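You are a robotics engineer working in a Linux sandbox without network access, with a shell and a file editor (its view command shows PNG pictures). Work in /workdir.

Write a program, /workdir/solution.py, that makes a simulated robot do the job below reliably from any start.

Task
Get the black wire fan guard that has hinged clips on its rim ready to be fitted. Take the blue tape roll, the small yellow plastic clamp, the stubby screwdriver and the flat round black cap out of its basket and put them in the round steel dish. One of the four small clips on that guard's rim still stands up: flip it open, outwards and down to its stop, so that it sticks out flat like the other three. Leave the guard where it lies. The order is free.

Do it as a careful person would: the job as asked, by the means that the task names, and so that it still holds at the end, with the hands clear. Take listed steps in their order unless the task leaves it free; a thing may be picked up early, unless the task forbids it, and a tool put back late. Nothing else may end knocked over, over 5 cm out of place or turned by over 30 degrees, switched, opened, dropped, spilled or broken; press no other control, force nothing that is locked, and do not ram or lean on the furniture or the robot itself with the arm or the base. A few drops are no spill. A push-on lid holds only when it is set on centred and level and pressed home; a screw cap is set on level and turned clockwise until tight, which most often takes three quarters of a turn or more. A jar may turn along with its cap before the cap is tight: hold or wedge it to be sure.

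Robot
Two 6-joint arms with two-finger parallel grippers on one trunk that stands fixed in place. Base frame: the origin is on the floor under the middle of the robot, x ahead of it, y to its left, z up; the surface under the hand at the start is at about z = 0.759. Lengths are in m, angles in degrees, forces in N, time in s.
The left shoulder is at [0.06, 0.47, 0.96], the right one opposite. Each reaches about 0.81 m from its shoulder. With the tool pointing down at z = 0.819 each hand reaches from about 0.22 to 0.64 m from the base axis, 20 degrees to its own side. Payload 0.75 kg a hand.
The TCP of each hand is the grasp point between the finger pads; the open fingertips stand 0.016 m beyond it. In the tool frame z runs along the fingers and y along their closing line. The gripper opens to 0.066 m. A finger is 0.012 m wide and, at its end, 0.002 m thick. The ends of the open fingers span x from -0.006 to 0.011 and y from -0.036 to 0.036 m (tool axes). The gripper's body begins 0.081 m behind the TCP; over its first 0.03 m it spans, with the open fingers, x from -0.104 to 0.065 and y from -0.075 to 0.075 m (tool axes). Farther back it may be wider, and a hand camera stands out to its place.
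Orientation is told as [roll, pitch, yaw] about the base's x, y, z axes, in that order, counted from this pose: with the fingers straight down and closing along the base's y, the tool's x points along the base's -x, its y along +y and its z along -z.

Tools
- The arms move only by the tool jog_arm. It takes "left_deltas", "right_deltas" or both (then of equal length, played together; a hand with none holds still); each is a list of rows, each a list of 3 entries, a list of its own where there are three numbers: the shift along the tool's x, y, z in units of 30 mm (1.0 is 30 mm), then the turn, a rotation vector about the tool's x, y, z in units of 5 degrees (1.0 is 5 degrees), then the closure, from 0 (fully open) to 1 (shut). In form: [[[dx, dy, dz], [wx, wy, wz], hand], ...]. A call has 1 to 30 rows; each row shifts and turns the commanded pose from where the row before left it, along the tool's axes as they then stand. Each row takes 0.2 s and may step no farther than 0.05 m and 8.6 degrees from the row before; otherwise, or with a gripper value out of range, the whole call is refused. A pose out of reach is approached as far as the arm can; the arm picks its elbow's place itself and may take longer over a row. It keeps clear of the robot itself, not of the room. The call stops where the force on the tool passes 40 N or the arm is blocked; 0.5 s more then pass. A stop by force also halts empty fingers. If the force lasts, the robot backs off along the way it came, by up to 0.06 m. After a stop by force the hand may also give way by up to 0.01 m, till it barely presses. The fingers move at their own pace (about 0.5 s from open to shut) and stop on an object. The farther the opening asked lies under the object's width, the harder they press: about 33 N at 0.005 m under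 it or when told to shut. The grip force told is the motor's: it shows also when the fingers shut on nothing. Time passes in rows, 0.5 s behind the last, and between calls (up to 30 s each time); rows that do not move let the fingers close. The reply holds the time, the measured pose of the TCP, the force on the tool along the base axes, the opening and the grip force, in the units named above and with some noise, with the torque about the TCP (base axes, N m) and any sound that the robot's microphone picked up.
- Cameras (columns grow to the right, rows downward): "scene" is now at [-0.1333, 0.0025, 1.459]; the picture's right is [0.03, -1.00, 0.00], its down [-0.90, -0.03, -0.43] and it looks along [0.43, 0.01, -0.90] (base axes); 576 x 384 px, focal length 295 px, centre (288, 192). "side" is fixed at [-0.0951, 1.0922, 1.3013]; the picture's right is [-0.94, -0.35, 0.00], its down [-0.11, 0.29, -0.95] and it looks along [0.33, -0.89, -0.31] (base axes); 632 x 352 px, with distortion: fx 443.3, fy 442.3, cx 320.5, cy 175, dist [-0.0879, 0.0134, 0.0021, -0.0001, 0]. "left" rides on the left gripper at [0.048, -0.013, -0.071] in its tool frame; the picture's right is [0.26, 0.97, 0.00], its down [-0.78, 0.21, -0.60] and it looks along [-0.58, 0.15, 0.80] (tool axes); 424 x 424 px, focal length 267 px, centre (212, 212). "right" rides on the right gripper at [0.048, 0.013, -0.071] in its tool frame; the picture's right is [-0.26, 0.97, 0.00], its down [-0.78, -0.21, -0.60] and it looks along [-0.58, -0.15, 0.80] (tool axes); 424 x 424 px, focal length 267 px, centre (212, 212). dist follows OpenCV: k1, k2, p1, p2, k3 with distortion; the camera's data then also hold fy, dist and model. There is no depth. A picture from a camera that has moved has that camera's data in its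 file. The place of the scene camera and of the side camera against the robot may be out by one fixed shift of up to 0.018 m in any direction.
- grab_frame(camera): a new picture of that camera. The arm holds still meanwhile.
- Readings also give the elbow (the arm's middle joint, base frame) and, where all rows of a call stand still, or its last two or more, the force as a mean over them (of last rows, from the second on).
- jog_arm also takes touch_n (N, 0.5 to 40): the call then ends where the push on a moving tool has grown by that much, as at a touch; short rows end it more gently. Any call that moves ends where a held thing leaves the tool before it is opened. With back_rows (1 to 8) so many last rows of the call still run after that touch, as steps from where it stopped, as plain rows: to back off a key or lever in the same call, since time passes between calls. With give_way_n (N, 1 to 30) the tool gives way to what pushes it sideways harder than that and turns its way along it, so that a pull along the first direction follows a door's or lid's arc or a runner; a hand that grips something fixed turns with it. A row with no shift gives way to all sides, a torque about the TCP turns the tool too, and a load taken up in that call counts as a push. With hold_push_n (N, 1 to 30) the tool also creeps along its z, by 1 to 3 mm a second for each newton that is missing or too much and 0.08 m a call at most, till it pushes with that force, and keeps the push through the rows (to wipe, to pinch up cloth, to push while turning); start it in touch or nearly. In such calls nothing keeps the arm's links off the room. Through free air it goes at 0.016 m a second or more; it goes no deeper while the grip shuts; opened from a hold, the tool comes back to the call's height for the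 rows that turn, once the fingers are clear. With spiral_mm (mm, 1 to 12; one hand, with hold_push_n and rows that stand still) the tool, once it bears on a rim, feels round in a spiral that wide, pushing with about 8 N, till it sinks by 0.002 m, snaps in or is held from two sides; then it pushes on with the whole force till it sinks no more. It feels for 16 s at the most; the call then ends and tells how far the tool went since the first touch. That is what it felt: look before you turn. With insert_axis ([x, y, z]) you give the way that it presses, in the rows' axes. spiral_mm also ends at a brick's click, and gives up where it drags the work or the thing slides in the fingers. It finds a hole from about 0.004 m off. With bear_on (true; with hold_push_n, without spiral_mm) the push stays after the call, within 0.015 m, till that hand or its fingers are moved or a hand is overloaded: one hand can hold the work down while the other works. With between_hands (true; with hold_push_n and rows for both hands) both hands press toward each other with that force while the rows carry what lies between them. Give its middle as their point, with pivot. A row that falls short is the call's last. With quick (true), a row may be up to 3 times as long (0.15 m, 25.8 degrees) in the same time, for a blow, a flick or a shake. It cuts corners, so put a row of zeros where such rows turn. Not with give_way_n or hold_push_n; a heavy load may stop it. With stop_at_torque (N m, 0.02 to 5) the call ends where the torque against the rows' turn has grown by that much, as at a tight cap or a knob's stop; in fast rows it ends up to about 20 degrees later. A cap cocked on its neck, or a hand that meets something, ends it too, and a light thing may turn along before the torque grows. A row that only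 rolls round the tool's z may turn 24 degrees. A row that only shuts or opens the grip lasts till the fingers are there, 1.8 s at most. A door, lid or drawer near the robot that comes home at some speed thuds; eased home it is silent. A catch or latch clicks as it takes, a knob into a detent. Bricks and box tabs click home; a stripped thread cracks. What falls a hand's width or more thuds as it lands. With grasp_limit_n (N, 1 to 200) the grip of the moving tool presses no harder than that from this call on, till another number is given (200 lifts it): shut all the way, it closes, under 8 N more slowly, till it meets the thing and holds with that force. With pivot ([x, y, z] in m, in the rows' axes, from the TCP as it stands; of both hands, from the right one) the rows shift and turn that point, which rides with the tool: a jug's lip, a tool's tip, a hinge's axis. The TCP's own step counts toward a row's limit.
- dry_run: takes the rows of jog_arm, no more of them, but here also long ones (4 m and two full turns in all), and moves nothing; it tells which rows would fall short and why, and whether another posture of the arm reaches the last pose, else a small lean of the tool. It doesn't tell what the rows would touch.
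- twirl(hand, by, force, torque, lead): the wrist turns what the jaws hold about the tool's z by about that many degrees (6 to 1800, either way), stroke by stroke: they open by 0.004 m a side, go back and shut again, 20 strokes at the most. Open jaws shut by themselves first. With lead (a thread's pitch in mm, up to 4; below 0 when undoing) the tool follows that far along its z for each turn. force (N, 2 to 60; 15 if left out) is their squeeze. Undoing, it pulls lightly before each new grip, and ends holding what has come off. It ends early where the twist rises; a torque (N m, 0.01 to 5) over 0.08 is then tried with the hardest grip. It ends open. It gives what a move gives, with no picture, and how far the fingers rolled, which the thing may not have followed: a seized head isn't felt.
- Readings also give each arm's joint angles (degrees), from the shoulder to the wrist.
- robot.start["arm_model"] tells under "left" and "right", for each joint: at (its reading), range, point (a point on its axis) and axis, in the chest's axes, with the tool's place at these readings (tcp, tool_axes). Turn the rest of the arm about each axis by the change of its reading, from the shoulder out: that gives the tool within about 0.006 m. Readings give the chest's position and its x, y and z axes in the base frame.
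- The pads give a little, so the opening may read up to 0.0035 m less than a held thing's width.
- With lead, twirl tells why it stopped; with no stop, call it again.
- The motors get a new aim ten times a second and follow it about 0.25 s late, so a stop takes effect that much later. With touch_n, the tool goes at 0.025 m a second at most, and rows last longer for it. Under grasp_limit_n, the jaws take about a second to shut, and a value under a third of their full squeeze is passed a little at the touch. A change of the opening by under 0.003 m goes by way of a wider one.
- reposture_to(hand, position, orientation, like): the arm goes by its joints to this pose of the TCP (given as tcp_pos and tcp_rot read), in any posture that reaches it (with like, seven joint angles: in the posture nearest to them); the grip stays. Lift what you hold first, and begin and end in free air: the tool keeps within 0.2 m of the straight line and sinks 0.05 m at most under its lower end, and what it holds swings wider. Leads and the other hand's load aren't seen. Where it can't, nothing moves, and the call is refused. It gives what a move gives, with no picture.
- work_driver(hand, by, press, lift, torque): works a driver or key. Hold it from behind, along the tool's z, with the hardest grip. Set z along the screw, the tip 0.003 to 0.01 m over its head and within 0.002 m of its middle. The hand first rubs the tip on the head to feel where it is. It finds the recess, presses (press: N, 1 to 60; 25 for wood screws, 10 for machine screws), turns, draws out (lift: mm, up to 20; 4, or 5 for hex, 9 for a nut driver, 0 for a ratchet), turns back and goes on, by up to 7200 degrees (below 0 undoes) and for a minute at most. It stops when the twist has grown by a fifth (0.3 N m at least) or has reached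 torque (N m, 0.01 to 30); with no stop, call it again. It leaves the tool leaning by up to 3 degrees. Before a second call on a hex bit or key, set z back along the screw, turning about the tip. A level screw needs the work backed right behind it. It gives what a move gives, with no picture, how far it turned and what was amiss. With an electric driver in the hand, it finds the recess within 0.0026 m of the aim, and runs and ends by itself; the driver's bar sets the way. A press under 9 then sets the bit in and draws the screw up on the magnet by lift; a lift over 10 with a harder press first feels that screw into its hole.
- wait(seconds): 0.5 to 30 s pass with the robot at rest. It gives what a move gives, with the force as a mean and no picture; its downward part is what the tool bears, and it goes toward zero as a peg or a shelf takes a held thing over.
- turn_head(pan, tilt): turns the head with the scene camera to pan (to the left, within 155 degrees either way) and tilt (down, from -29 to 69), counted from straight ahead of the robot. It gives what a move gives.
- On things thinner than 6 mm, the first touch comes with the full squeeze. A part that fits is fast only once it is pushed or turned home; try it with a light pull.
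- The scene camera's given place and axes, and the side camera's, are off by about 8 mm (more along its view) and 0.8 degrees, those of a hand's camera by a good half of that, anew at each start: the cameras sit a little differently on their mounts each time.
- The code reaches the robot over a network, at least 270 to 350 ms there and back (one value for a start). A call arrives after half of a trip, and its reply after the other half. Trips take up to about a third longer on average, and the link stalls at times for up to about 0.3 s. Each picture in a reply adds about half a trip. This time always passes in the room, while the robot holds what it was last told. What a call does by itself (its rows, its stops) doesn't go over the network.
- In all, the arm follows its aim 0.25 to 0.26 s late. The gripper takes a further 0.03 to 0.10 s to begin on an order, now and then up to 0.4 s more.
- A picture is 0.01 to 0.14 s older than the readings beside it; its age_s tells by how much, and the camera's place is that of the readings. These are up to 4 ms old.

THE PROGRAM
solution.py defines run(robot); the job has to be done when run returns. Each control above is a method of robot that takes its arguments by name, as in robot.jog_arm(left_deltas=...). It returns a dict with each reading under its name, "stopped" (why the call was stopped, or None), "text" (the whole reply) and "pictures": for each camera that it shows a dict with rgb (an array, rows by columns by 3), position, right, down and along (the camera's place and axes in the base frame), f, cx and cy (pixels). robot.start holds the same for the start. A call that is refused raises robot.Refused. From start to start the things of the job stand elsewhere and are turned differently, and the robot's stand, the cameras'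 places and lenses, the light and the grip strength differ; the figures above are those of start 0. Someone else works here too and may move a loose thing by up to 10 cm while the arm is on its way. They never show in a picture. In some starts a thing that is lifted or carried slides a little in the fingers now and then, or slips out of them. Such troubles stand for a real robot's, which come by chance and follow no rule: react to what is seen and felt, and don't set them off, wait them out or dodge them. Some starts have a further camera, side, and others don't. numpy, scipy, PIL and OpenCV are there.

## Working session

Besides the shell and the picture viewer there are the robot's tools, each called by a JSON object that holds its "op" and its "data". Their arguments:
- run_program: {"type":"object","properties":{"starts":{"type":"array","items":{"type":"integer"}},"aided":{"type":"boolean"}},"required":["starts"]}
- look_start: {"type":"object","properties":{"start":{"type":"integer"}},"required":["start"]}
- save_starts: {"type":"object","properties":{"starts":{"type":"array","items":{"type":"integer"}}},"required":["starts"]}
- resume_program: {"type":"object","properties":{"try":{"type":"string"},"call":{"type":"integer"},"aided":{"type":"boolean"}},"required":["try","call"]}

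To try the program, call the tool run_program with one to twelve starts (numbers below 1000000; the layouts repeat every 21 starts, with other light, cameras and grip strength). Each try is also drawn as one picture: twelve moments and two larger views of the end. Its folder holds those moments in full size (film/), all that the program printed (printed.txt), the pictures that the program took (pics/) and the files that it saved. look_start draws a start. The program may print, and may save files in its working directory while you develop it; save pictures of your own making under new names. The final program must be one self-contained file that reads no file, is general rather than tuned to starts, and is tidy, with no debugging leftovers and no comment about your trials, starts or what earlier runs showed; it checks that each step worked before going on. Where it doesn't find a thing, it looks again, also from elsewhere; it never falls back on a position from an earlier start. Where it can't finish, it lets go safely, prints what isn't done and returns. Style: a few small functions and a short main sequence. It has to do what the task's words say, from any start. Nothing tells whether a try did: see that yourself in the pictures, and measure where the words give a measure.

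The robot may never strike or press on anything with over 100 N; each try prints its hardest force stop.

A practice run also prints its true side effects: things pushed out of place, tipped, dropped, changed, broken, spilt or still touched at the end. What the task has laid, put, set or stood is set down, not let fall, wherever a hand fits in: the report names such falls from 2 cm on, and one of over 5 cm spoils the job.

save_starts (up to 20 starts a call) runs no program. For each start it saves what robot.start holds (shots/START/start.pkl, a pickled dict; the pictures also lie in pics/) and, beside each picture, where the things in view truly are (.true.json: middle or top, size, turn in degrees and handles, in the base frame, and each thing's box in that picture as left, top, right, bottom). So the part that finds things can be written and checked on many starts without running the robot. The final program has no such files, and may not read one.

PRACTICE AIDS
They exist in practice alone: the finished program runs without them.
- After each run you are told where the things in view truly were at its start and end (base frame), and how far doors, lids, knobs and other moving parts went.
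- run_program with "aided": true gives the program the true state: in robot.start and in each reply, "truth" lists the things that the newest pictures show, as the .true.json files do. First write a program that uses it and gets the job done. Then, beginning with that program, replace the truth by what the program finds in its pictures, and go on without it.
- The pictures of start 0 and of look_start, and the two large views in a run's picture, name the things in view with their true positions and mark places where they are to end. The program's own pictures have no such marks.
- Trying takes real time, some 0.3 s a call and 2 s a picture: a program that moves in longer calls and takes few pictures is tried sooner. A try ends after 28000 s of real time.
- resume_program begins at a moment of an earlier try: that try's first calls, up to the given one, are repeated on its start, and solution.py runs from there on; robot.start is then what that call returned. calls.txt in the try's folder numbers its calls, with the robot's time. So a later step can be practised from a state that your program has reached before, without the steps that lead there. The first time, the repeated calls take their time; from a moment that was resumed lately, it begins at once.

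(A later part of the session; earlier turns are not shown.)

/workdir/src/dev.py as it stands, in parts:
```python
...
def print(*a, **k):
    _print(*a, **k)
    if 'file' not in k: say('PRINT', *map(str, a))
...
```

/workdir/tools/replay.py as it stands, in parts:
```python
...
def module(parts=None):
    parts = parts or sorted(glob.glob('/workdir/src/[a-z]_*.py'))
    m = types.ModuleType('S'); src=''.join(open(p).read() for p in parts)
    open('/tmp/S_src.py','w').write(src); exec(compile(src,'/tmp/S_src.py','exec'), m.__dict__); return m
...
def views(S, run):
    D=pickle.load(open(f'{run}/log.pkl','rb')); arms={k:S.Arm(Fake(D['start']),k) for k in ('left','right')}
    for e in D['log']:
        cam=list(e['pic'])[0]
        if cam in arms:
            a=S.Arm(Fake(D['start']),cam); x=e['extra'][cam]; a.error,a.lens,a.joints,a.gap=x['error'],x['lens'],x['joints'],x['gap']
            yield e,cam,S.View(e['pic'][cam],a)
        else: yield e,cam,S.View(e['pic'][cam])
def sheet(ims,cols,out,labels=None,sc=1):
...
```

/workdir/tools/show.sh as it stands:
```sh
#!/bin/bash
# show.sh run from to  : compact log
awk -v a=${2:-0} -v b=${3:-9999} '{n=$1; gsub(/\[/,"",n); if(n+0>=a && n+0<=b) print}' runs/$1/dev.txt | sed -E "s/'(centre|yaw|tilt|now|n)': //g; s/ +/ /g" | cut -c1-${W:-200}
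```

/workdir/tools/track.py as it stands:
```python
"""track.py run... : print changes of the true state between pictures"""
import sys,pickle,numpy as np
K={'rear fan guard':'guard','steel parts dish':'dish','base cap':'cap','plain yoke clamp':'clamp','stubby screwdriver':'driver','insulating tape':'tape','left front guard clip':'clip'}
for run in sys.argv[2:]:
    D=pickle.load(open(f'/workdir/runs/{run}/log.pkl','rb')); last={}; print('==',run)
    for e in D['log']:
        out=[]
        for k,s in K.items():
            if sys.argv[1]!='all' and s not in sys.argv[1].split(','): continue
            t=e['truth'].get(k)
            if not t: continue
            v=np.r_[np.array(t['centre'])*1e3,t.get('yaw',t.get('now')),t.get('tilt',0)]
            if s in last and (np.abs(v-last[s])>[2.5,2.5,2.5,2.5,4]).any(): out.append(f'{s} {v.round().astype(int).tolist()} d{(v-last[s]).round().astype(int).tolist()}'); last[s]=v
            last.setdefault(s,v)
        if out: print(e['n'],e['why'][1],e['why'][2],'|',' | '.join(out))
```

```bash
cd /workdir; W=200 tools/show.sh 015_start20 71 113; sed -n 131p runs/015_start20/dev.txt
```

```text
[71 141s] dish ([ 0.379 -0.042] 0.5621) [-12. 2.] {[0.39, -0.05, 0.78], -19.0, 0, 71}
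[71 141s] seek black cap [ 0.379 -0.042 0. ] 0.064 -> ([ 0.3778 -0.014 0. ] 0.5369) {[0.387, -0.021, 0.777], -76.0, 0, 71}
[71 141s] seek yellow clamp [ 0.379 -0.042 0. ] 0.064 -> ([ 0.3762 -0.0832 5.236 ] 0.835) {[0.389, -0.092, 0.776], -63.0, 0, 71}
[71 141s] PLAN stubby screwdriver (left (0.0 0.2) [0.4216 0.2676 0.05 ] [ 0.3502 -0.0452 11.5192]) (0.4152 2.4262 1.5255)
[72 146s] mv r [ 0.28 -0.52 0.979 -0. 0. ] err [0.5 1.9 0.2] [0.2 0.4] gap 0.066 0.1 F (2.9 1.0 -7.6) elb 120
[73 150s] mv l [0.41 0.267 0.83 0.05 0.2 ] err [ 1.4 2.8 -1.4] [ 0.1 -0.3] gap 0.0658 0.0 F (-10.6 7.2 2.1) elb 110
[74 150s] seek stubby screwdriver [0.4216 0.2676 0.05 ] 0.05 -> ([0.4244 0.2684 0.1 ] 0.86) {[0.436, 0.263, 0.779], 4.0, 0, 74}
[75 152s] mv l [0.424 0.268 0.804 0.1 0.2 ] err [0. 1.6 0.7] [-0. 0.2] gap 0.0528 0.1 F (-11.1 5.9 3.3) elb 109
[76 154s] mv l [0.424 0.268 0.79 0.1 0.2 ] err [-0.5 0.7 1. ] [ 0.1 -0.1] gap 0.0528 0.0 F (2.2 0.2 5.2) elb 109
[77 155s] mv l [0.424 0.268 0.778 0.1 0.2 ] err [-0.3 0.7 0.3] [ 0.1 -0.2] gap 0.0528 0.1 F (0.8 0.4 5.1) elb 109
[78 157s] mv l [0.424 0.268 0.772 0.1 0.2 ] err [-0.5 0.5 0.7] [ 0.2 -0.3] gap 0.0528 0.1 F (0.4 1.0 4.5) elb 109
[79 158s] mv l [0.424 0.268 0.768 0.1 0.2 ] err [-0.3 0.3 0.3] [ 0.1 -0.3] gap 0.0528 0.0 F (-1.8 0.8 5.5) elb 109
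[79 158s] lower left 0.3
[80 160s] grip left 0.0 0.0327
[81 162s] mv l [0.424 0.269 0.884 0.102 0.196] err [-0.6 0.7 0.7] [ 0.3 -0.2] gap 0.034 32.9 F (-1.5 -0.4 -9.9) elb 104
[82 166s] mv l [ 0.35 -0.045 0.884 -1.047 0.2 ] err [-0.2 2.8 -7.6] [-0.2 -0.7] gap 0.0331 33.3 F (-13.9 26.2 -4.1) elb 46
[83 166s] dish ([ 0.394 -0.045] 0.5944) [15. -3.] {[0.39, -0.05, 0.78], -19.0, 0, 83}
[84 168s] mv l [ 0.365 -0.048 0.849 11.519 0.2 ] err [ 0.4 -0.7 -1. ] [-0.4 -0.1] gap 0.0331 33.1 F (-13.7 22.9 -1.0) elb 43
[85 169s] mv l [ 0.365 -0.048 0.837 11.519 0.2 ] err [ 0.5 -0.9 0.7] [-0.1 -0. ] gap 0.0331 33.1 F (3.2 -5.4 4.7) elb 44
[86 171s] mv l [ 0.365 -0.048 0.825 11.519 0.2 ] err [ 3.3 -4.6 12. ] [-0. 1.5] gap 0.0331 33.5 F (12.4 -20.9 13.8) elb 45
[87 172s] mv l [ 0.365 -0.048 0.837 11.519 0.2 ] err [ 0.3 0. -0.6] [0. 0.1] gap 0.0331 32.9 F (13.5 -22.0 -4.0) elb 45
[87 172s] lower left 59.0
[87 172s] PRINT Trouble: a pose is out of the left arm's reach
[88 174s] mv l [ 0.365 -0.048 0.884 -1.046 0.201] err [ 0. -0.3 -3.5] [-0. -0.5] gap 0.0331 32.7 F (-2.2 1.5 -8.8) elb 37
[89 177s] mv l [0.424 0.268 0.884 0.1 0.2 ] err [-0.5 0.1 5.2] [0.6 0.3] gap 0.0325 33.2 F (13.9 -8.9 -1.9) elb 104
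[90 179s] mv l [0.424 0.268 0.839 0.1 0.2 ] err [-0.7 -1.1 -0.6] [ 0.5 -0.1] gap 0.0325 32.5 F (2.3 -2.8 4.9) elb 107
[91 181s] mv l [0.424 0.268 0.827 0.1 0.2 ] err [-0.6 -0.5 0. ] [-0.3 -0.2] gap 0.0325 32.7 F (2.4 -1.1 6.0) elb 107
[92 182s] mv l [0.424 0.268 0.815 0.1 0.2 ] err [ 6.1 0.3 10.3] [-0.6 1.3] gap 0.0324 32.5 F (3.4 -0.5 17.0) elb 108
[93 184s] mv l [0.424 0.268 0.825 0.1 0.2 ] err [-0.7 -0.5 -0.4] [-0.3 0. ] gap 0.0324 33.2 F (-1.1 1.3 -9.9) elb 108
[93 184s] lower left 57.3
[94 186s] mv l [0.493 0.275 0.841 0.1 0.2 ] err [-1.4 -0.2 -1.7] [-0.5 -0.4] gap 0.0324 33.1 F (-15.7 6.5 -0.7) elb 92
[95 191s] STOPPED stopped in row 22 (left hand): the force on the tool passed its limit at 40 N (the readings are from after the stop); the commanded pose is now the measured one | time_s: 191.3;left_
[95 191s] PRINT Trouble: the left arm stopped: stopped in row 22 (left hand): the force on the tool passed its limit at 40 N (the readings are from after the stop); the commanded pose is now the measu
[96 193s] mv l [0.465 0.268 0.884 0.107 0.29 ] err [-1.4 -0. 1. ] [-0. -0.] gap 0.0325 33.1 F (1.1 0.7 -9.5) elb 99
[97 195s] mv l [0.424 0.268 0.884 0.1 0.2 ] err [ 1.3 -0.1 2.1] [ 0. -0.] gap 0.0325 33.0 F (13.7 -8.1 -4.1) elb 103
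[98 197s] mv l [0.424 0.268 0.839 0.1 0.2 ] err [-0.6 0.9 -1.3] [0.2 0. ] gap 0.0325 33.0 F (3.0 -1.3 5.8) elb 107
[99 198s] mv l [0.424 0.268 0.827 0.1 0.2 ] err [-1.3 0.6 -0.9] [ 0. -0.5] gap 0.0325 32.8 F (0.0 0.9 4.7) elb 107
[100 199s] mv l [0.424 0.268 0.815 0.1 0.2 ] err [3.4 0.3 5.1] [-0.5 0.5] gap 0.0327 33.3 F (4.6 -0.4 11.6) elb 108
[101 201s] mv l [0.424 0.268 0.82 0.1 0.2 ] err [0.1 1.3 0.1] [ 0.1 -0.2] gap 0.0327 33.5 F (11.2 -5.9 -8.2) elb 108
[101 201s] lower left 52.1
[102 203s] mv l [0.472 0.273 0.836 0.1 0.2 ] err [ 0.1 1. -1.8] [-0.1 -0.3] gap 0.0327 33.4 F (-15.1 7.0 -0.8) elb 97
[103 208s] mv l [0.43 0.269 0.778 0.1 0.2 ] err [ 3. -1.1 3.5] [-0.1 0.5] gap 0.0323 33.0 F (5.1 -2.1 7.5) elb 108
[104 209s] mv l [0.424 0.268 0.804 0.1 0.2 ] err [ 0.3 -1.5 2. ] [0.2 0.2] gap 0.0323 33.1 F (12.6 -8.1 -7.8) elb 108
[105 211s] mv l [0.424 0.268 0.79 0.1 0.2 ] err [-0. 0.6 -0. ] [-0.1 -0.1] gap 0.0323 33.0 F (2.9 -2.3 4.9) elb 109
[106 212s] mv l [0.424 0.268 0.778 0.1 0.2 ] err [1.2 1.5 2. ] [-0. 0.2] gap 0.0323 33.2 F (5.0 -2.6 6.6) elb 109
[107 214s] mv l [0.424 0.268 0.772 0.1 0.2 ] err [1.5 1.2 3.3] [0. 0.1] gap 0.0323 32.9 F (3.3 -0.2 7.7) elb 109
[108 215s] mv l [0.424 0.268 0.775 0.1 0.2 ] err [ 0.2 -0.2 1.8] [-0.5 0. ] gap 0.0321 33.0 F (12.8 -8.6 -6.9) elb 109
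[108 215s] lower left 7.3
[109 217s] grip left 0.0391 0.0391
[110 218s] mv l [0.425 0.269 0.83 0.091 0.202] err [-0.2 0.1 2.3] [-0.3 0.1] gap 0.0391 0.2 F (-0.4 -0.1 -9.9) elb 107
[111 222s] mv l [0.28 0.52 0.979 0. 0. ] err [-0.7 0.3 1. ] [0.1 1.1] gap 0.066 0.1 F (1.7 -0.8 -9.7) elb 125
[113 223s] dish ([ 0.394 -0.042] 0.5255) [ 44. -42.] {[0.39, -0.05, 0.78], -19.0, 0, 113}
[113 223s] clips [153. 269. 79. 359.]
[113 223s] CHART True (0.3148 0.5255) [0.384 0.226] [ 0.394 -0.042] {[0.384, 0.218, 0.784], 12.0, 0, 113} {[0.39, -0.05, 0.78], -19.0, 0, 113}
[95 191s] STOPPED stopped in row 22 (left hand): the force on the tool passed its limit at 40 N (the readings are from after the stop); the commanded pose is now the measured one | time_s: 191.3;left_tcp_pos: [0.4622, 0.2691, 0.8347];left_tcp_rot: [1.0, -14.4, 5.4];left_ft_force: [-2.4, 2.2, -2.8];left_moment: [-0.28, -0.34, -0.06];left_finger_gap: 0.0325;left_finger_force: 32.4
```

```bash
cd /workdir; export OMP_NUM_THREADS=1; cat > tools/held.py <<'E'
import sys; sys.path.insert(0,'/workdir/tools')
from replay import *
S=module(); np.set_printoptions(precision=1,suppress=True,linewidth=200)
ims=[];lab=[]
for p in sys.argv[1:]:
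  for run in sorted(glob.glob(f'/workdir/runs/{p}')):
    for e,c,v in views(S,run):
        if 'put' in e['why'][:3] and c!='scene' and 0.026<v.gap<0.038:
            t=e['truth'].get('stubby screwdriver',{})
            loc=(np.array(t['centre'])-v.tip)*1e3 if t else None
            print(run[-11:],e['n'],c,round(v.gap,4),{k:t[k] for k in t if k in('yaw','tilt','n')},loc)
            ims.append(v.whole); lab.append(f"{run[-11:]} {e['n']} tilt {t.get('tilt')}")
sheet(ims,5,'/tmp/a.png',lab,0.7)
E
python3 tools/held.py '015_*' '013_*'; grep -c . /dev/null; grep -E "lower (left|right) [2-9][0-9]\." runs/015_*/dev.txt runs/013_*/dev.txt
```

```text
015_start16 162 right 0.0326 {'yaw': 12.0, 'tilt': 1, 'n': 162} [ 8.  20.3  7.3]
015_start18 110 left 0.0336 {'yaw': -74.0, 'tilt': 3, 'n': 110} [ 2.5  5.4 10.8]
015_start20 83 left 0.0331 {'yaw': -6.0, 'tilt': 87, 'n': 83} [ -1.   -3.6 -16.4]
015_start20 135 left 0.0334 {'yaw': 130.0, 'tilt': 157, 'n': 135} [-7.5  9.4  4.1]
/015_start4 132 right 0.0322 {'yaw': -117.0, 'tilt': 2, 'n': 132} [-23.8 -36.4  13.3]
015_start43 147 right 0.0322 {'yaw': 0.0, 'tilt': 1, 'n': 147} [19.3 -3.2 13.3]
015_start45 150 right 0.0322 {'yaw': 2.0, 'tilt': 0, 'n': 150} [19.  -2.5 13.2]
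015_start49 154 right 0.0339 {'yaw': -61.0, 'tilt': 2, 'n': 154} [  7.  -25.   10.3]
015_start52 131 right 0.0338 {'yaw': -134.0, 'tilt': 1, 'n': 131} [-13.9 -19.2  13.8]
015_start55 152 right 0.0331 {'yaw': -179.0, 'tilt': 3, 'n': 152} [11.1 -7.8 11.4]
015_start57 189 right 0.0325 {'yaw': 41.0, 'tilt': 0, 'n': 189} [-38.8   9.4  13. ]
/015_start6 73 right 0.0323 {'yaw': 175.0, 'tilt': 3, 'n': 73} [-33.5   6.1  11.8]
/015_start9 149 right 0.0326 {'yaw': -103.0, 'tilt': 1, 'n': 149} [  2.7 -16.8  13.6]
/013_start0 176 right 0.0325 {'yaw': -2.0, 'tilt': 2, 'n': 176} [-0.7 20.3 12.2]
013_start12 129 right 0.0327 {'yaw': 87.0, 'tilt': 2, 'n': 129} [-8.8 -4.6 11.7]
013_start16 150 right 0.0334 {'yaw': 95.0, 'tilt': 92, 'n': 150} [ -7.4  19.7 -24.9]
013_start16 193 right 0.031 {'yaw': 21.0, 'tilt': 136, 'n': 193} [ 7.9 19.2  5.3]
013_start17 148 right 0.0326 {'yaw': -107.0, 'tilt': 6, 'n': 148} [ -1.7 -21.1  10.8]
013_start18 109 left 0.0331 {'yaw': -92.0, 'tilt': 2, 'n': 109} [-3.   4.6 11.3]
013_start19 151 right 0.0331 {'yaw': 153.0, 'tilt': 1, 'n': 151} [-16.4   7.5  12.8]
/013_start2 151 right 0.0318 {'yaw': -106.0, 'tilt': 5, 'n': 151} [-17.6 -31.7  10.6]
013_start20 83 left 0.0329 {'yaw': -45.0, 'tilt': 1, 'n': 83} [ 11.3 -16.7   8.7]
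013_start20 120 left 0.0325 {'yaw': -47.0, 'tilt': 2, 'n': 120} [ 12.2 -14.9  10.2]
013_start20 214 left 0.0325 {'yaw': -139.0, 'tilt': 3, 'n': 214} [-10.7 -14.8  14.7]
/013_start5 124 right 0.0333 {'yaw': -178.0, 'tilt': 3, 'n': 124} [  7.6 -11.6   9.9]
/013_start6 84 right 0.0317 {'yaw': -79.0, 'tilt': 6, 'n': 84} [-7.9 -5.  14.5]
/013_start8 129 right 0.033 {'yaw': 0.0, 'tilt': 3, 'n': 129} [24.8 -5.1 12.1]
/013_start9 185 right 0.0326 {'yaw': -90.0, 'tilt': 2, 'n': 185} [  8.1 -18.7  13.9]
0
runs/015_start20/dev.txt:[87 172s]    lower left 59.0
runs/015_start20/dev.txt:[93 184s]    lower left 57.3
runs/015_start20/dev.txt:[101 201s]    lower left 52.1
runs/015_start55/dev.txt:[183 364s]    lower left 28.6
runs/013_start16/dev.txt:[154 283s]    lower right 43.2
runs/013_start16/dev.txt:[159 292s]    lower right 54.1
runs/013_start20/dev.txt:[354 724s]    lower left 24.0
```

View /tmp/a.png

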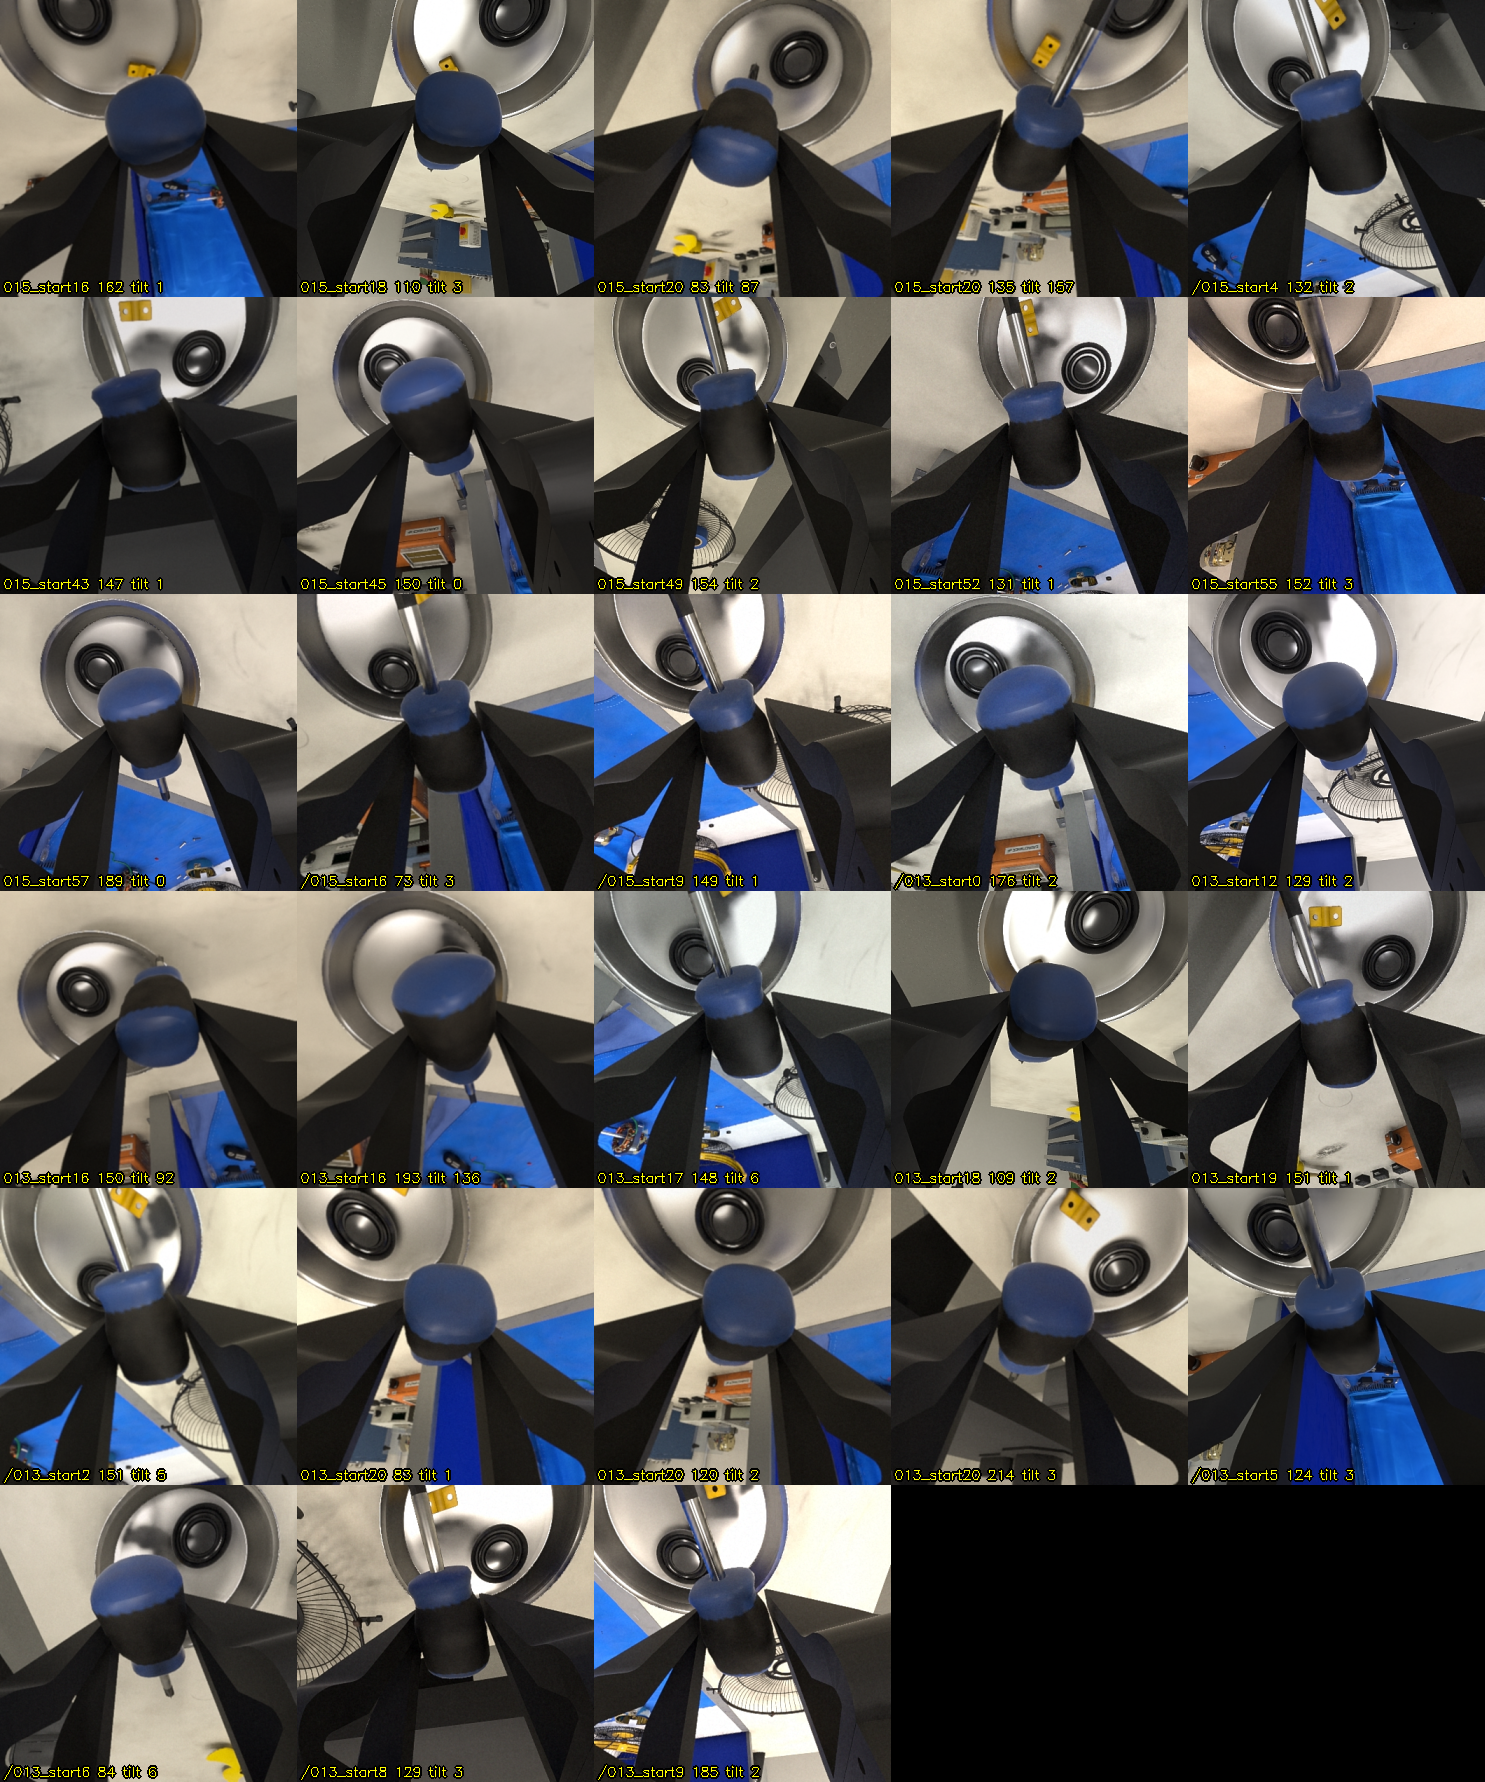

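```bash
cd /workdir; for s in 16 57; do echo == $s; grep -B7 -A3 STOPPED runs/015_start$s/dev.txt | sed -E "s/'(centre|yaw|tilt|now|n)': //g; s/ +/ /g" | cut -c1-230; grep SOUND runs/015_start$s/dev.txt; python3 tools/track.py cap,clamp,driver,tape 015_start$s | cut -c1-900; done
```

```text
== 16
[32 68s] mv l [0.439 0.123 0.767 4.712 0.2 ] err [ 1.3 -1.5 2.8] [0.3 0.5] gap 0.0658 0.0 F (13.7 -11.0 -4.3) elb 80
[32 68s] lower left 1.7
[33 70s] grip left 0.0 0.0482
[34 72s] mv l [ 0.439 0.122 0.842 -1.567 0.208] err [-0.4 -0.6 -4.5] [0.2 0. ] gap 0.0482 33.1 F (-1.3 0.8 -9.4) elb 78
[35 74s] mv l [ 0.352 -0.041 0.842 -1.309 0.2 ] err [0.2 0.6 0.4] [-0. 0.1] gap 0.048 31.9 F (-13.9 24.8 0.1) elb 54
[36 76s] mv l [ 0.352 -0.041 0.796 4.974 0.2 ] err [1. 0.7 0.6] [ 0.2 -0.3] gap 0.048 32.1 F (-0.2 -1.1 3.5) elb 55
[37 78s] mv l [ 0.352 -0.041 0.782 4.974 0.2 ] err [ 1.4 -0.1 -0.4] [-0. 0.1] gap 0.048 32.2 F (3.5 -3.6 6.4) elb 56
[38 79s] STOPPED stopped in row 3 (left hand): the held thing left the tool; the commanded pose is now the measured one | time_s: 79.3;left_tcp_pos: [0.3648, -0.0394, 0.7843];left_tcp_rot: [1.6, -10.7, -76.0];left_ft_force: [7.7, 
[38 79s] PRINT Trouble: the left arm stopped: stopped in row 3 (left hand): the held thing left the tool; the commanded pose is now the measured one
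[39 81s] grip left 0.007 0.0059
[40 83s] mv l [ 0.352 -0.041 0.83 -1.31 0.204] err [-0.2 0. -0.9] [-0. -0.3] gap 0.0059 0.1 F (-1.2 0.8 -9.5) elb 54
== 015_start16
43 attempt run | cap [346, -39, 763, -71, 0] d[-104, -169, -5, 19, -2]
69 put advance | cap [366, -178, 841, -115, 1] d[20, -139, 78, -44, 1]
78 overlook inspect_dish | cap [368, -178, 777, -116, 0] d[2, 0, -64, -1, -1]
103 locate advance | clamp [328, 2, 762, -116, 0] d[-42, -128, -5, -71, -3] | driver [441, 213, 779, 2, 0] d[1, 3, 0, 2, 0]
115 put advance | clamp [420, -132, 833, -106, 1] d[92, -134, 71, 10, 1]
124 overlook inspect_dish | cap [368, -175, 777, -118, 0] d[0, 3, 0, -2, 0] | clamp [426, -131, 776, -108, 0] d[6, 1, -57, -2, -1]
150 locate advance | driver [452, -59, 775, -40, 0] d[11, -272, -4, -42, 0]
162 put advance | driver [392, -129, 895, 12, 1] d[-60, -70, 120, 52, 1]
174 overlook inspect_dish | cap [368, -179, 777, -118, 0] d[0, -4, 0, 0, 0] | driver [400, -135, 791, 13, 16] d[8, -6, -104, 1, 15]
199 locate advance | tape [446, -30, 768, -104, 0] d[86, -240, -5, -14, -2]
208 put advance | tape [410, -182, 880, -125, 2] d[-36, -152, 112, -21, 2]
219 overlook inspect_dish | cap [364, -180, 777, -119, 0] d[-4, -1, 0, -1, 0] | tape [402, -185, 788, -121, 10] d[-8, -3, -92, 4, 8]
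== 57
[149 273s] mv r [ 0.386 -0.024 0.799 6.333 0. ] err [ 0.4 -0.1 -1.1] [-0.1 -0.1] gap 0.053 0.0 F (1.0 4.5 5.7) elb 70
[150 275s] mv r [ 0.386 -0.024 0.785 6.333 0. ] err [-0.6 0.3 0.4] [ 0.1 -0.1] gap 0.053 0.0 F (3.7 4.2 5.7) elb 70
[151 276s] mv r [ 0.386 -0.024 0.773 6.333 0. ] err [ 0.8 -0.6 -0.2] [-0.2 -0.1] gap 0.053 0.1 F (2.2 3.6 5.6) elb 71
[152 278s] mv r [ 0.386 -0.024 0.767 6.333 0. ] err [ 0. -0.7 -0.2] [-0.3 -0.3] gap 0.053 0.1 F (2.4 2.9 4.4) elb 71
[153 279s] mv r [ 0.386 -0.024 0.763 6.333 0. ] err [-0.4 -0.7 -0.4] [-0.1 -0.1] gap 0.053 0.0 F (1.9 2.9 5.8) elb 71
[153 279s] lower right -0.4
[154 280s] grip right 0.0 0.0331
[155 283s] STOPPED stopped in row 10 (right hand): the held thing left the tool; the commanded pose is now the measured one | time_s: 282.9;left_tcp_pos: [0.2381, 0.5158, 0.9919];left_tcp_rot: [-2.5, 0.2, 0.3];left_ft_force: [0.8,
[155 283s] PRINT Trouble: the right arm stopped: stopped in row 10 (right hand): the held thing left the tool; the commanded pose is now the measured one
[156 285s] grip right 0.007 0.0061
[157 286s] mv r [ 0.384 -0.023 0.868 0.056 -0.002] err [-1.7 -1.4 -4.9] [ 0.1 -0.5] gap 0.0061 0.1 F (-11.0 -19.4 -1.1) elb 66
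== 015_start57
51 locate advance | cap [335, -10, 763, -92, 0] d[-115, -140, -5, -2, -2] | tape [363, 211, 773, -92, 2] d[3, 1, 0, -2, 0]
62 put advance | cap [426, -158, 848, -62, 1] d[91, -148, 85, 30, 1]
73 overlook inspect_dish | cap [427, -159, 777, -62, 0] d[1, -1, -71, 0, -1]
98 locate advance | clamp [335, 5, 762, -106, 0] d[-35, -125, -5, -61, -3] | driver [446, 206, 779, -3, 22] d[6, -4, 0, -3, 22] | tape [368, 217, 773, -93, 2] d[5, 6, 0, -1, 0]
109 put advance | clamp [430, -86, 838, -106, 1] d[95, -91, 76, 0, 1]
120 overlook inspect_dish | clamp [431, -90, 776, -105, 0] d[1, -4, -62, 1, -1]
148 locate advance | driver [353, -25, 775, -2, 22] d[-93, -231, -4, 1, 0]
160 attempt run | driver [350, -23, 775, -4, 0] d[-3, 2, 0, -2, -22]
189 put advance | driver [413, -106, 897, 41, 0] d[63, -83, 122, 45, 0]
203 overlook inspect_dish | cap [432, -165, 777, -66, 0] d[5, -6, 0, -4, 0] | driver [415, -104, 790, 42, 1] d[2, 2, -107, 1, 1]
229 locate advance | tape [482, -3, 768, -120, 0] d[114, -220, -5, -27, -2]
240 put advance | tape [456, -136, 876, -102, 1] d[-26, -133, 108, 18, 1]
251 overlook inspect_dish | tape [453, -135, 788, -100, 10] d[-3, 1, -88, 2, 9]
```

```bash
cd /workdir; for s in 18 55; do echo == $s; grep -B14 -A3 "PRINT Trouble" runs/015_start$s/dev.txt | sed -E "s/'(centre|yaw|tilt|now|n)': //g; s/ +/ /g" | cut -c1-200;  done
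```

```text
== 18
[121 232s] mv l [ 0.335 -0.132 0.83 -1.307 0.404] err [ 0.2 0.9 -0.6] [-0.2 0.3] gap 0.0406 0.1 F (4.3 -5.7 -7.1) elb 56
[122 238s] mv l [0.28 0.52 0.979 0. 0. ] err [-2.5 -2.7 -4.5] [0.2 0.2] gap 0.0655 0.0 F (-9.0 -5.4 -7.1) elb 126
[123 242s] mv r [ 0.341 -0.155 0.9 0.841 0. ] err [ 1.5 -2.1 -4.9] [-0.3 -0.8] gap 0.066 0.1 F (-9.8 -13.6 -0.9) elb 89
[124 242s] dish ([ 0.361 -0.134] 0.6413) [ 0. -1.] {[0.358, -0.113, 0.78], -97.0, 0, 124}
[124 242s] seek stubby screwdriver [ 0.361 -0.134 0. ] 0.064 -> ([ 0.3362 -0.1312 4.9242] 0.8097) {[0.336, -0.127, 0.79], -76.0, 1, 124}
[124 242s] PLAN tape roll (left (0.0 0.4) [0.362 0.1352 5.4978] [ 0.3865 -0.1288 5.4978]) (1.287 10.1017 5.7174)
[125 247s] mv r [ 0.28 -0.52 0.979 -0. 0. ] err [-1.6 0.8 1.7] [0.3 0.5] gap 0.066 0.1 F (1.7 0.8 -8.4) elb 127
[126 251s] mv l [ 0.362 0.169 0.83 -0.785 0.4 ] err [-3.7 5.2 -3.5] [ 0.4 -1. ] gap 0.0655 0.2 F (-7.5 8.2 2.3) elb 125
[127 251s] seek tape roll [0.362 0.1352 5.4978] 0.05 -> ([0.3608 0.1364 5.4978] 0.8125) {[0.358, 0.158, 0.773], -88.0, 2, 127}
[128 253s] mv l [0.378 0.153 0.806 5.498 0.4 ] err [-0.1 2. -0. ] [-0.3 -0.6] gap 0.0316 0.0 F (-7.3 8.2 4.2) elb 120
[129 255s] mv l [0.378 0.153 0.792 5.498 0.4 ] err [ 1. -0.9 0.3] [0.3 0.3] gap 0.0316 0.1 F (4.2 -0.8 6.1) elb 120
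[130 256s] mv l [0.378 0.153 0.78 5.498 0.4 ] err [ 2.7 -2.1 4.6] [-0.1 0.8] gap 0.0316 0.0 F (-3.0 1.7 12.2) elb 120
[131 258s] mv l [0.378 0.153 0.784 5.498 0.4 ] err [ 1.7 -2.1 2.3] [-0.1 0.6] gap 0.0316 0.0 F (9.0 -5.4 -8.9) elb 120
[131 258s] lower left 14.6
[131 258s] PRINT Trouble: the fingers do not get down beside the tape roll
[132 259s] grip left 0.0386 0.0385
[133 261s] mv l [ 0.379 0.151 0.83 -0.788 0.41 ] err [ 0.9 -1.2 1.6] [0.1 0.6] gap 0.0385 0.0 F (-0.4 1.2 -9.3) elb 119
[134 264s] mv l [0.28 0.52 0.979 0. 0. ] err [ 0.8 -1.7 -2. ] [-0.2 0.4] gap 0.0655 0.1 F (-8.2 -4.7 -7.0) elb 125
== 55
[109 214s] mv l [0.275 0.035 0.798 4.712 0. ] err [ 0.5 -0.7 -0.6] [-0.3 0.3] gap 0.0331 22.9 F (2.1 -3.8 5.2) elb 80
[110 216s] mv l [0.275 0.035 0.785 4.712 0. ] err [ 0.9 -0.2 0.3] [-0.3 0.3] gap 0.0331 22.8 F (1.8 -4.5 3.6) elb 80
[111 217s] mv l [0.275 0.035 0.773 4.712 0. ] err [ 0.6 0.3 -0.9] [-0.3 0.2] gap 0.0331 23.7 F (1.4 -2.4 4.7) elb 81
[112 218s] mv l [0.275 0.035 0.767 4.712 0. ] err [ 0.4 0.3 -0.1] [-0.3 -0.1] gap 0.0331 23.0 F (-8.5 15.2 4.0) elb 80
[113 220s] mv l [0.275 0.035 0.763 4.712 0. ] err [ 1.2 -1.2 0.8] [-0.3 0.4] gap 0.0331 23.1 F (4.1 -5.9 8.6) elb 80
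[114 221s] mv l [0.275 0.035 0.759 4.712 0. ] err [ 1.3 -1.4 4.6] [-0.3 0.5] gap 0.0331 22.8 F (3.7 -7.5 13.5) elb 80
[115 222s] mv l [0.275 0.035 0.764 4.712 0. ] err [ 0.4 -0.2 0.4] [-0.3 0.1] gap 0.0331 22.5 F (-8.7 16.7 2.5) elb 80
[115 222s] lower left 0.6
[116 225s] grip left 0.0401 0.0402
[117 227s] mv l [ 0.275 0.034 0.83 -1.578 0.004] err [ 1.8 -0.3 -0.8] [-0. -0.] gap 0.0402 0.1 F (-0.1 -0.4 -9.9) elb 78
[117 227s] PLAN stubby screwdriver (right (3.1416 0.4) [0.2755 0.035 4.7124] [ 0.421 -0.033 3.1416]) (1.3597 2.0599 1.7317)
[118 232s] mv l [0.28 0.52 0.979 0. 0. ] err [-0.7 -1.5 -5.2] [-0.1 -0.3] gap 0.0659 0.1 F (-9.1 -2.5 -6.1) elb 124
[119 237s] mv r [0.275 0.011 0.83 1.571 0.4 ] err [ 3.6 -0.6 -8.4] [-0.4 -1.1] gap 0.0659 0.0 F (-9.3 -16.2 1.8) elb 89
[120 237s] seek stubby screwdriver [0.2755 0.035 4.7124] 0.05 -> ([ 0.2475 -0.005 8.6394] 0.1355) {[0.271, -0.049, 0.775], -88.0, 0, 120}
[120 237s] PRINT Trouble: the stubby screwdriver is not where it was
[121 242s] mv r [ 0.28 -0.52 0.979 -0. 0. ] err [-3.8 0.7 -5.2] [0.1 0. ] gap 0.0659 0.0 F (-11.2 4.2 -6.6) elb 122
[123 244s] dish ([ 0.424 -0.072] 0.5211) [ 74. -72.] {[0.429, -0.068, 0.78], -2.0, 0, 123}
[123 244s] clips [258. 68. 348. 142.]
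--
[172 345s] mv l [0.281 0.247 0.781 5.498 0.4 ] err [ 2. -1.3 -0.8] [-0. 0.3] gap 0.032 0.1 F (3.6 -2.0 7.2) elb 143
[173 346s] mv l [0.281 0.247 0.775 5.498 0.4 ] err [ 2.6 -0.4 -0.1] [-0.1 0.4] gap 0.032 0.1 F (2.6 -3.6 7.1) elb 143
[174 348s] mv l [0.281 0.247 0.771 5.498 0.4 ] err [ 2.2 -0.4 -1.1] [0.1 0.3] gap 0.032 0.1 F (1.0 -0.2 8.6) elb 143
[174 348s] lower left -1.1
[175 349s] grip left 0.0 0.0144
[176 352s] mv l [ 0.283 0.247 0.872 -0.789 0.406] err [1.9 0.6 1.1] [0.4 0.5] gap 0.0144 22.5 F (0.2 0.0 -11.5) elb 138
[177 355s] mv l [ 0.367 -0.089 0.872 -1.309 0.4 ] err [-1.8 -3.1 -8.8] [-0.6 -1. ] gap 0.0144 22.9 F (-16.8 28.0 -2.4) elb 42
[178 355s] dish ([ 0.417 -0.066] 0.3701) [14. -2.] {[0.429, -0.068, 0.78], -3.0, 0, 178}
[179 357s] mv l [ 0.381 -0.091 0.838 11.257 0.4 ] err [-1.4 2.8 -2.6] [ 0.1 -0.5] gap 0.0144 23.0 F (-16.3 24.0 0.6) elb 43
[180 359s] mv l [ 0.381 -0.091 0.826 11.257 0.4 ] err [ 0.8 -0.4 0.9] [0.2 0.4] gap 0.0144 22.6 F (-16.9 27.2 -0.1) elb 43
[181 360s] mv l [ 0.381 -0.091 0.814 11.257 0.4 ] err [-1. -0.1 -0.2] [-0.2 0.5] gap 0.0144 23.2 F (-10.4 15.9 2.6) elb 45
[182 362s] mv l [ 0.381 -0.091 0.801 11.257 0.4 ] err [ 2.4 -2.1 6.6] [0. 1.1] gap 0.0144 22.8 F (0.9 -0.7 4.0) elb 45
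[183 364s] mv l [ 0.381 -0.091 0.808 11.257 0.4 ] err [-0.6 0.2 -2.4] [0.1 0.2] gap 0.0144 23.0 F (-11.4 17.5 1.0) elb 45
[183 364s] lower left 28.6
[183 364s] PRINT Trouble: the tape roll does not get down
[184 366s] mv l [ 0.38 -0.091 0.872 -1.307 0.403] err [-1.9 1.6 -6. ] [ 0. -0.1] gap 0.0144 22.8 F (-1.0 2.7 -9.1) elb 41
[185 369s] mv l [ 0.281 0.247 0.872 -0.785 0.4 ] err [ 2.5 -1.2 7.6] [0.6 1.7] gap 0.014 23.1 F (10.8 -9.2 -1.4) elb 138
[186 371s] mv l [0.281 0.247 0.829 5.498 0.4 ] err [-2.3 -0.6 -2.3] [-0.3 -0.5] gap 0.014 22.8 F (1.5 -1.8 8.0) elb 141
```

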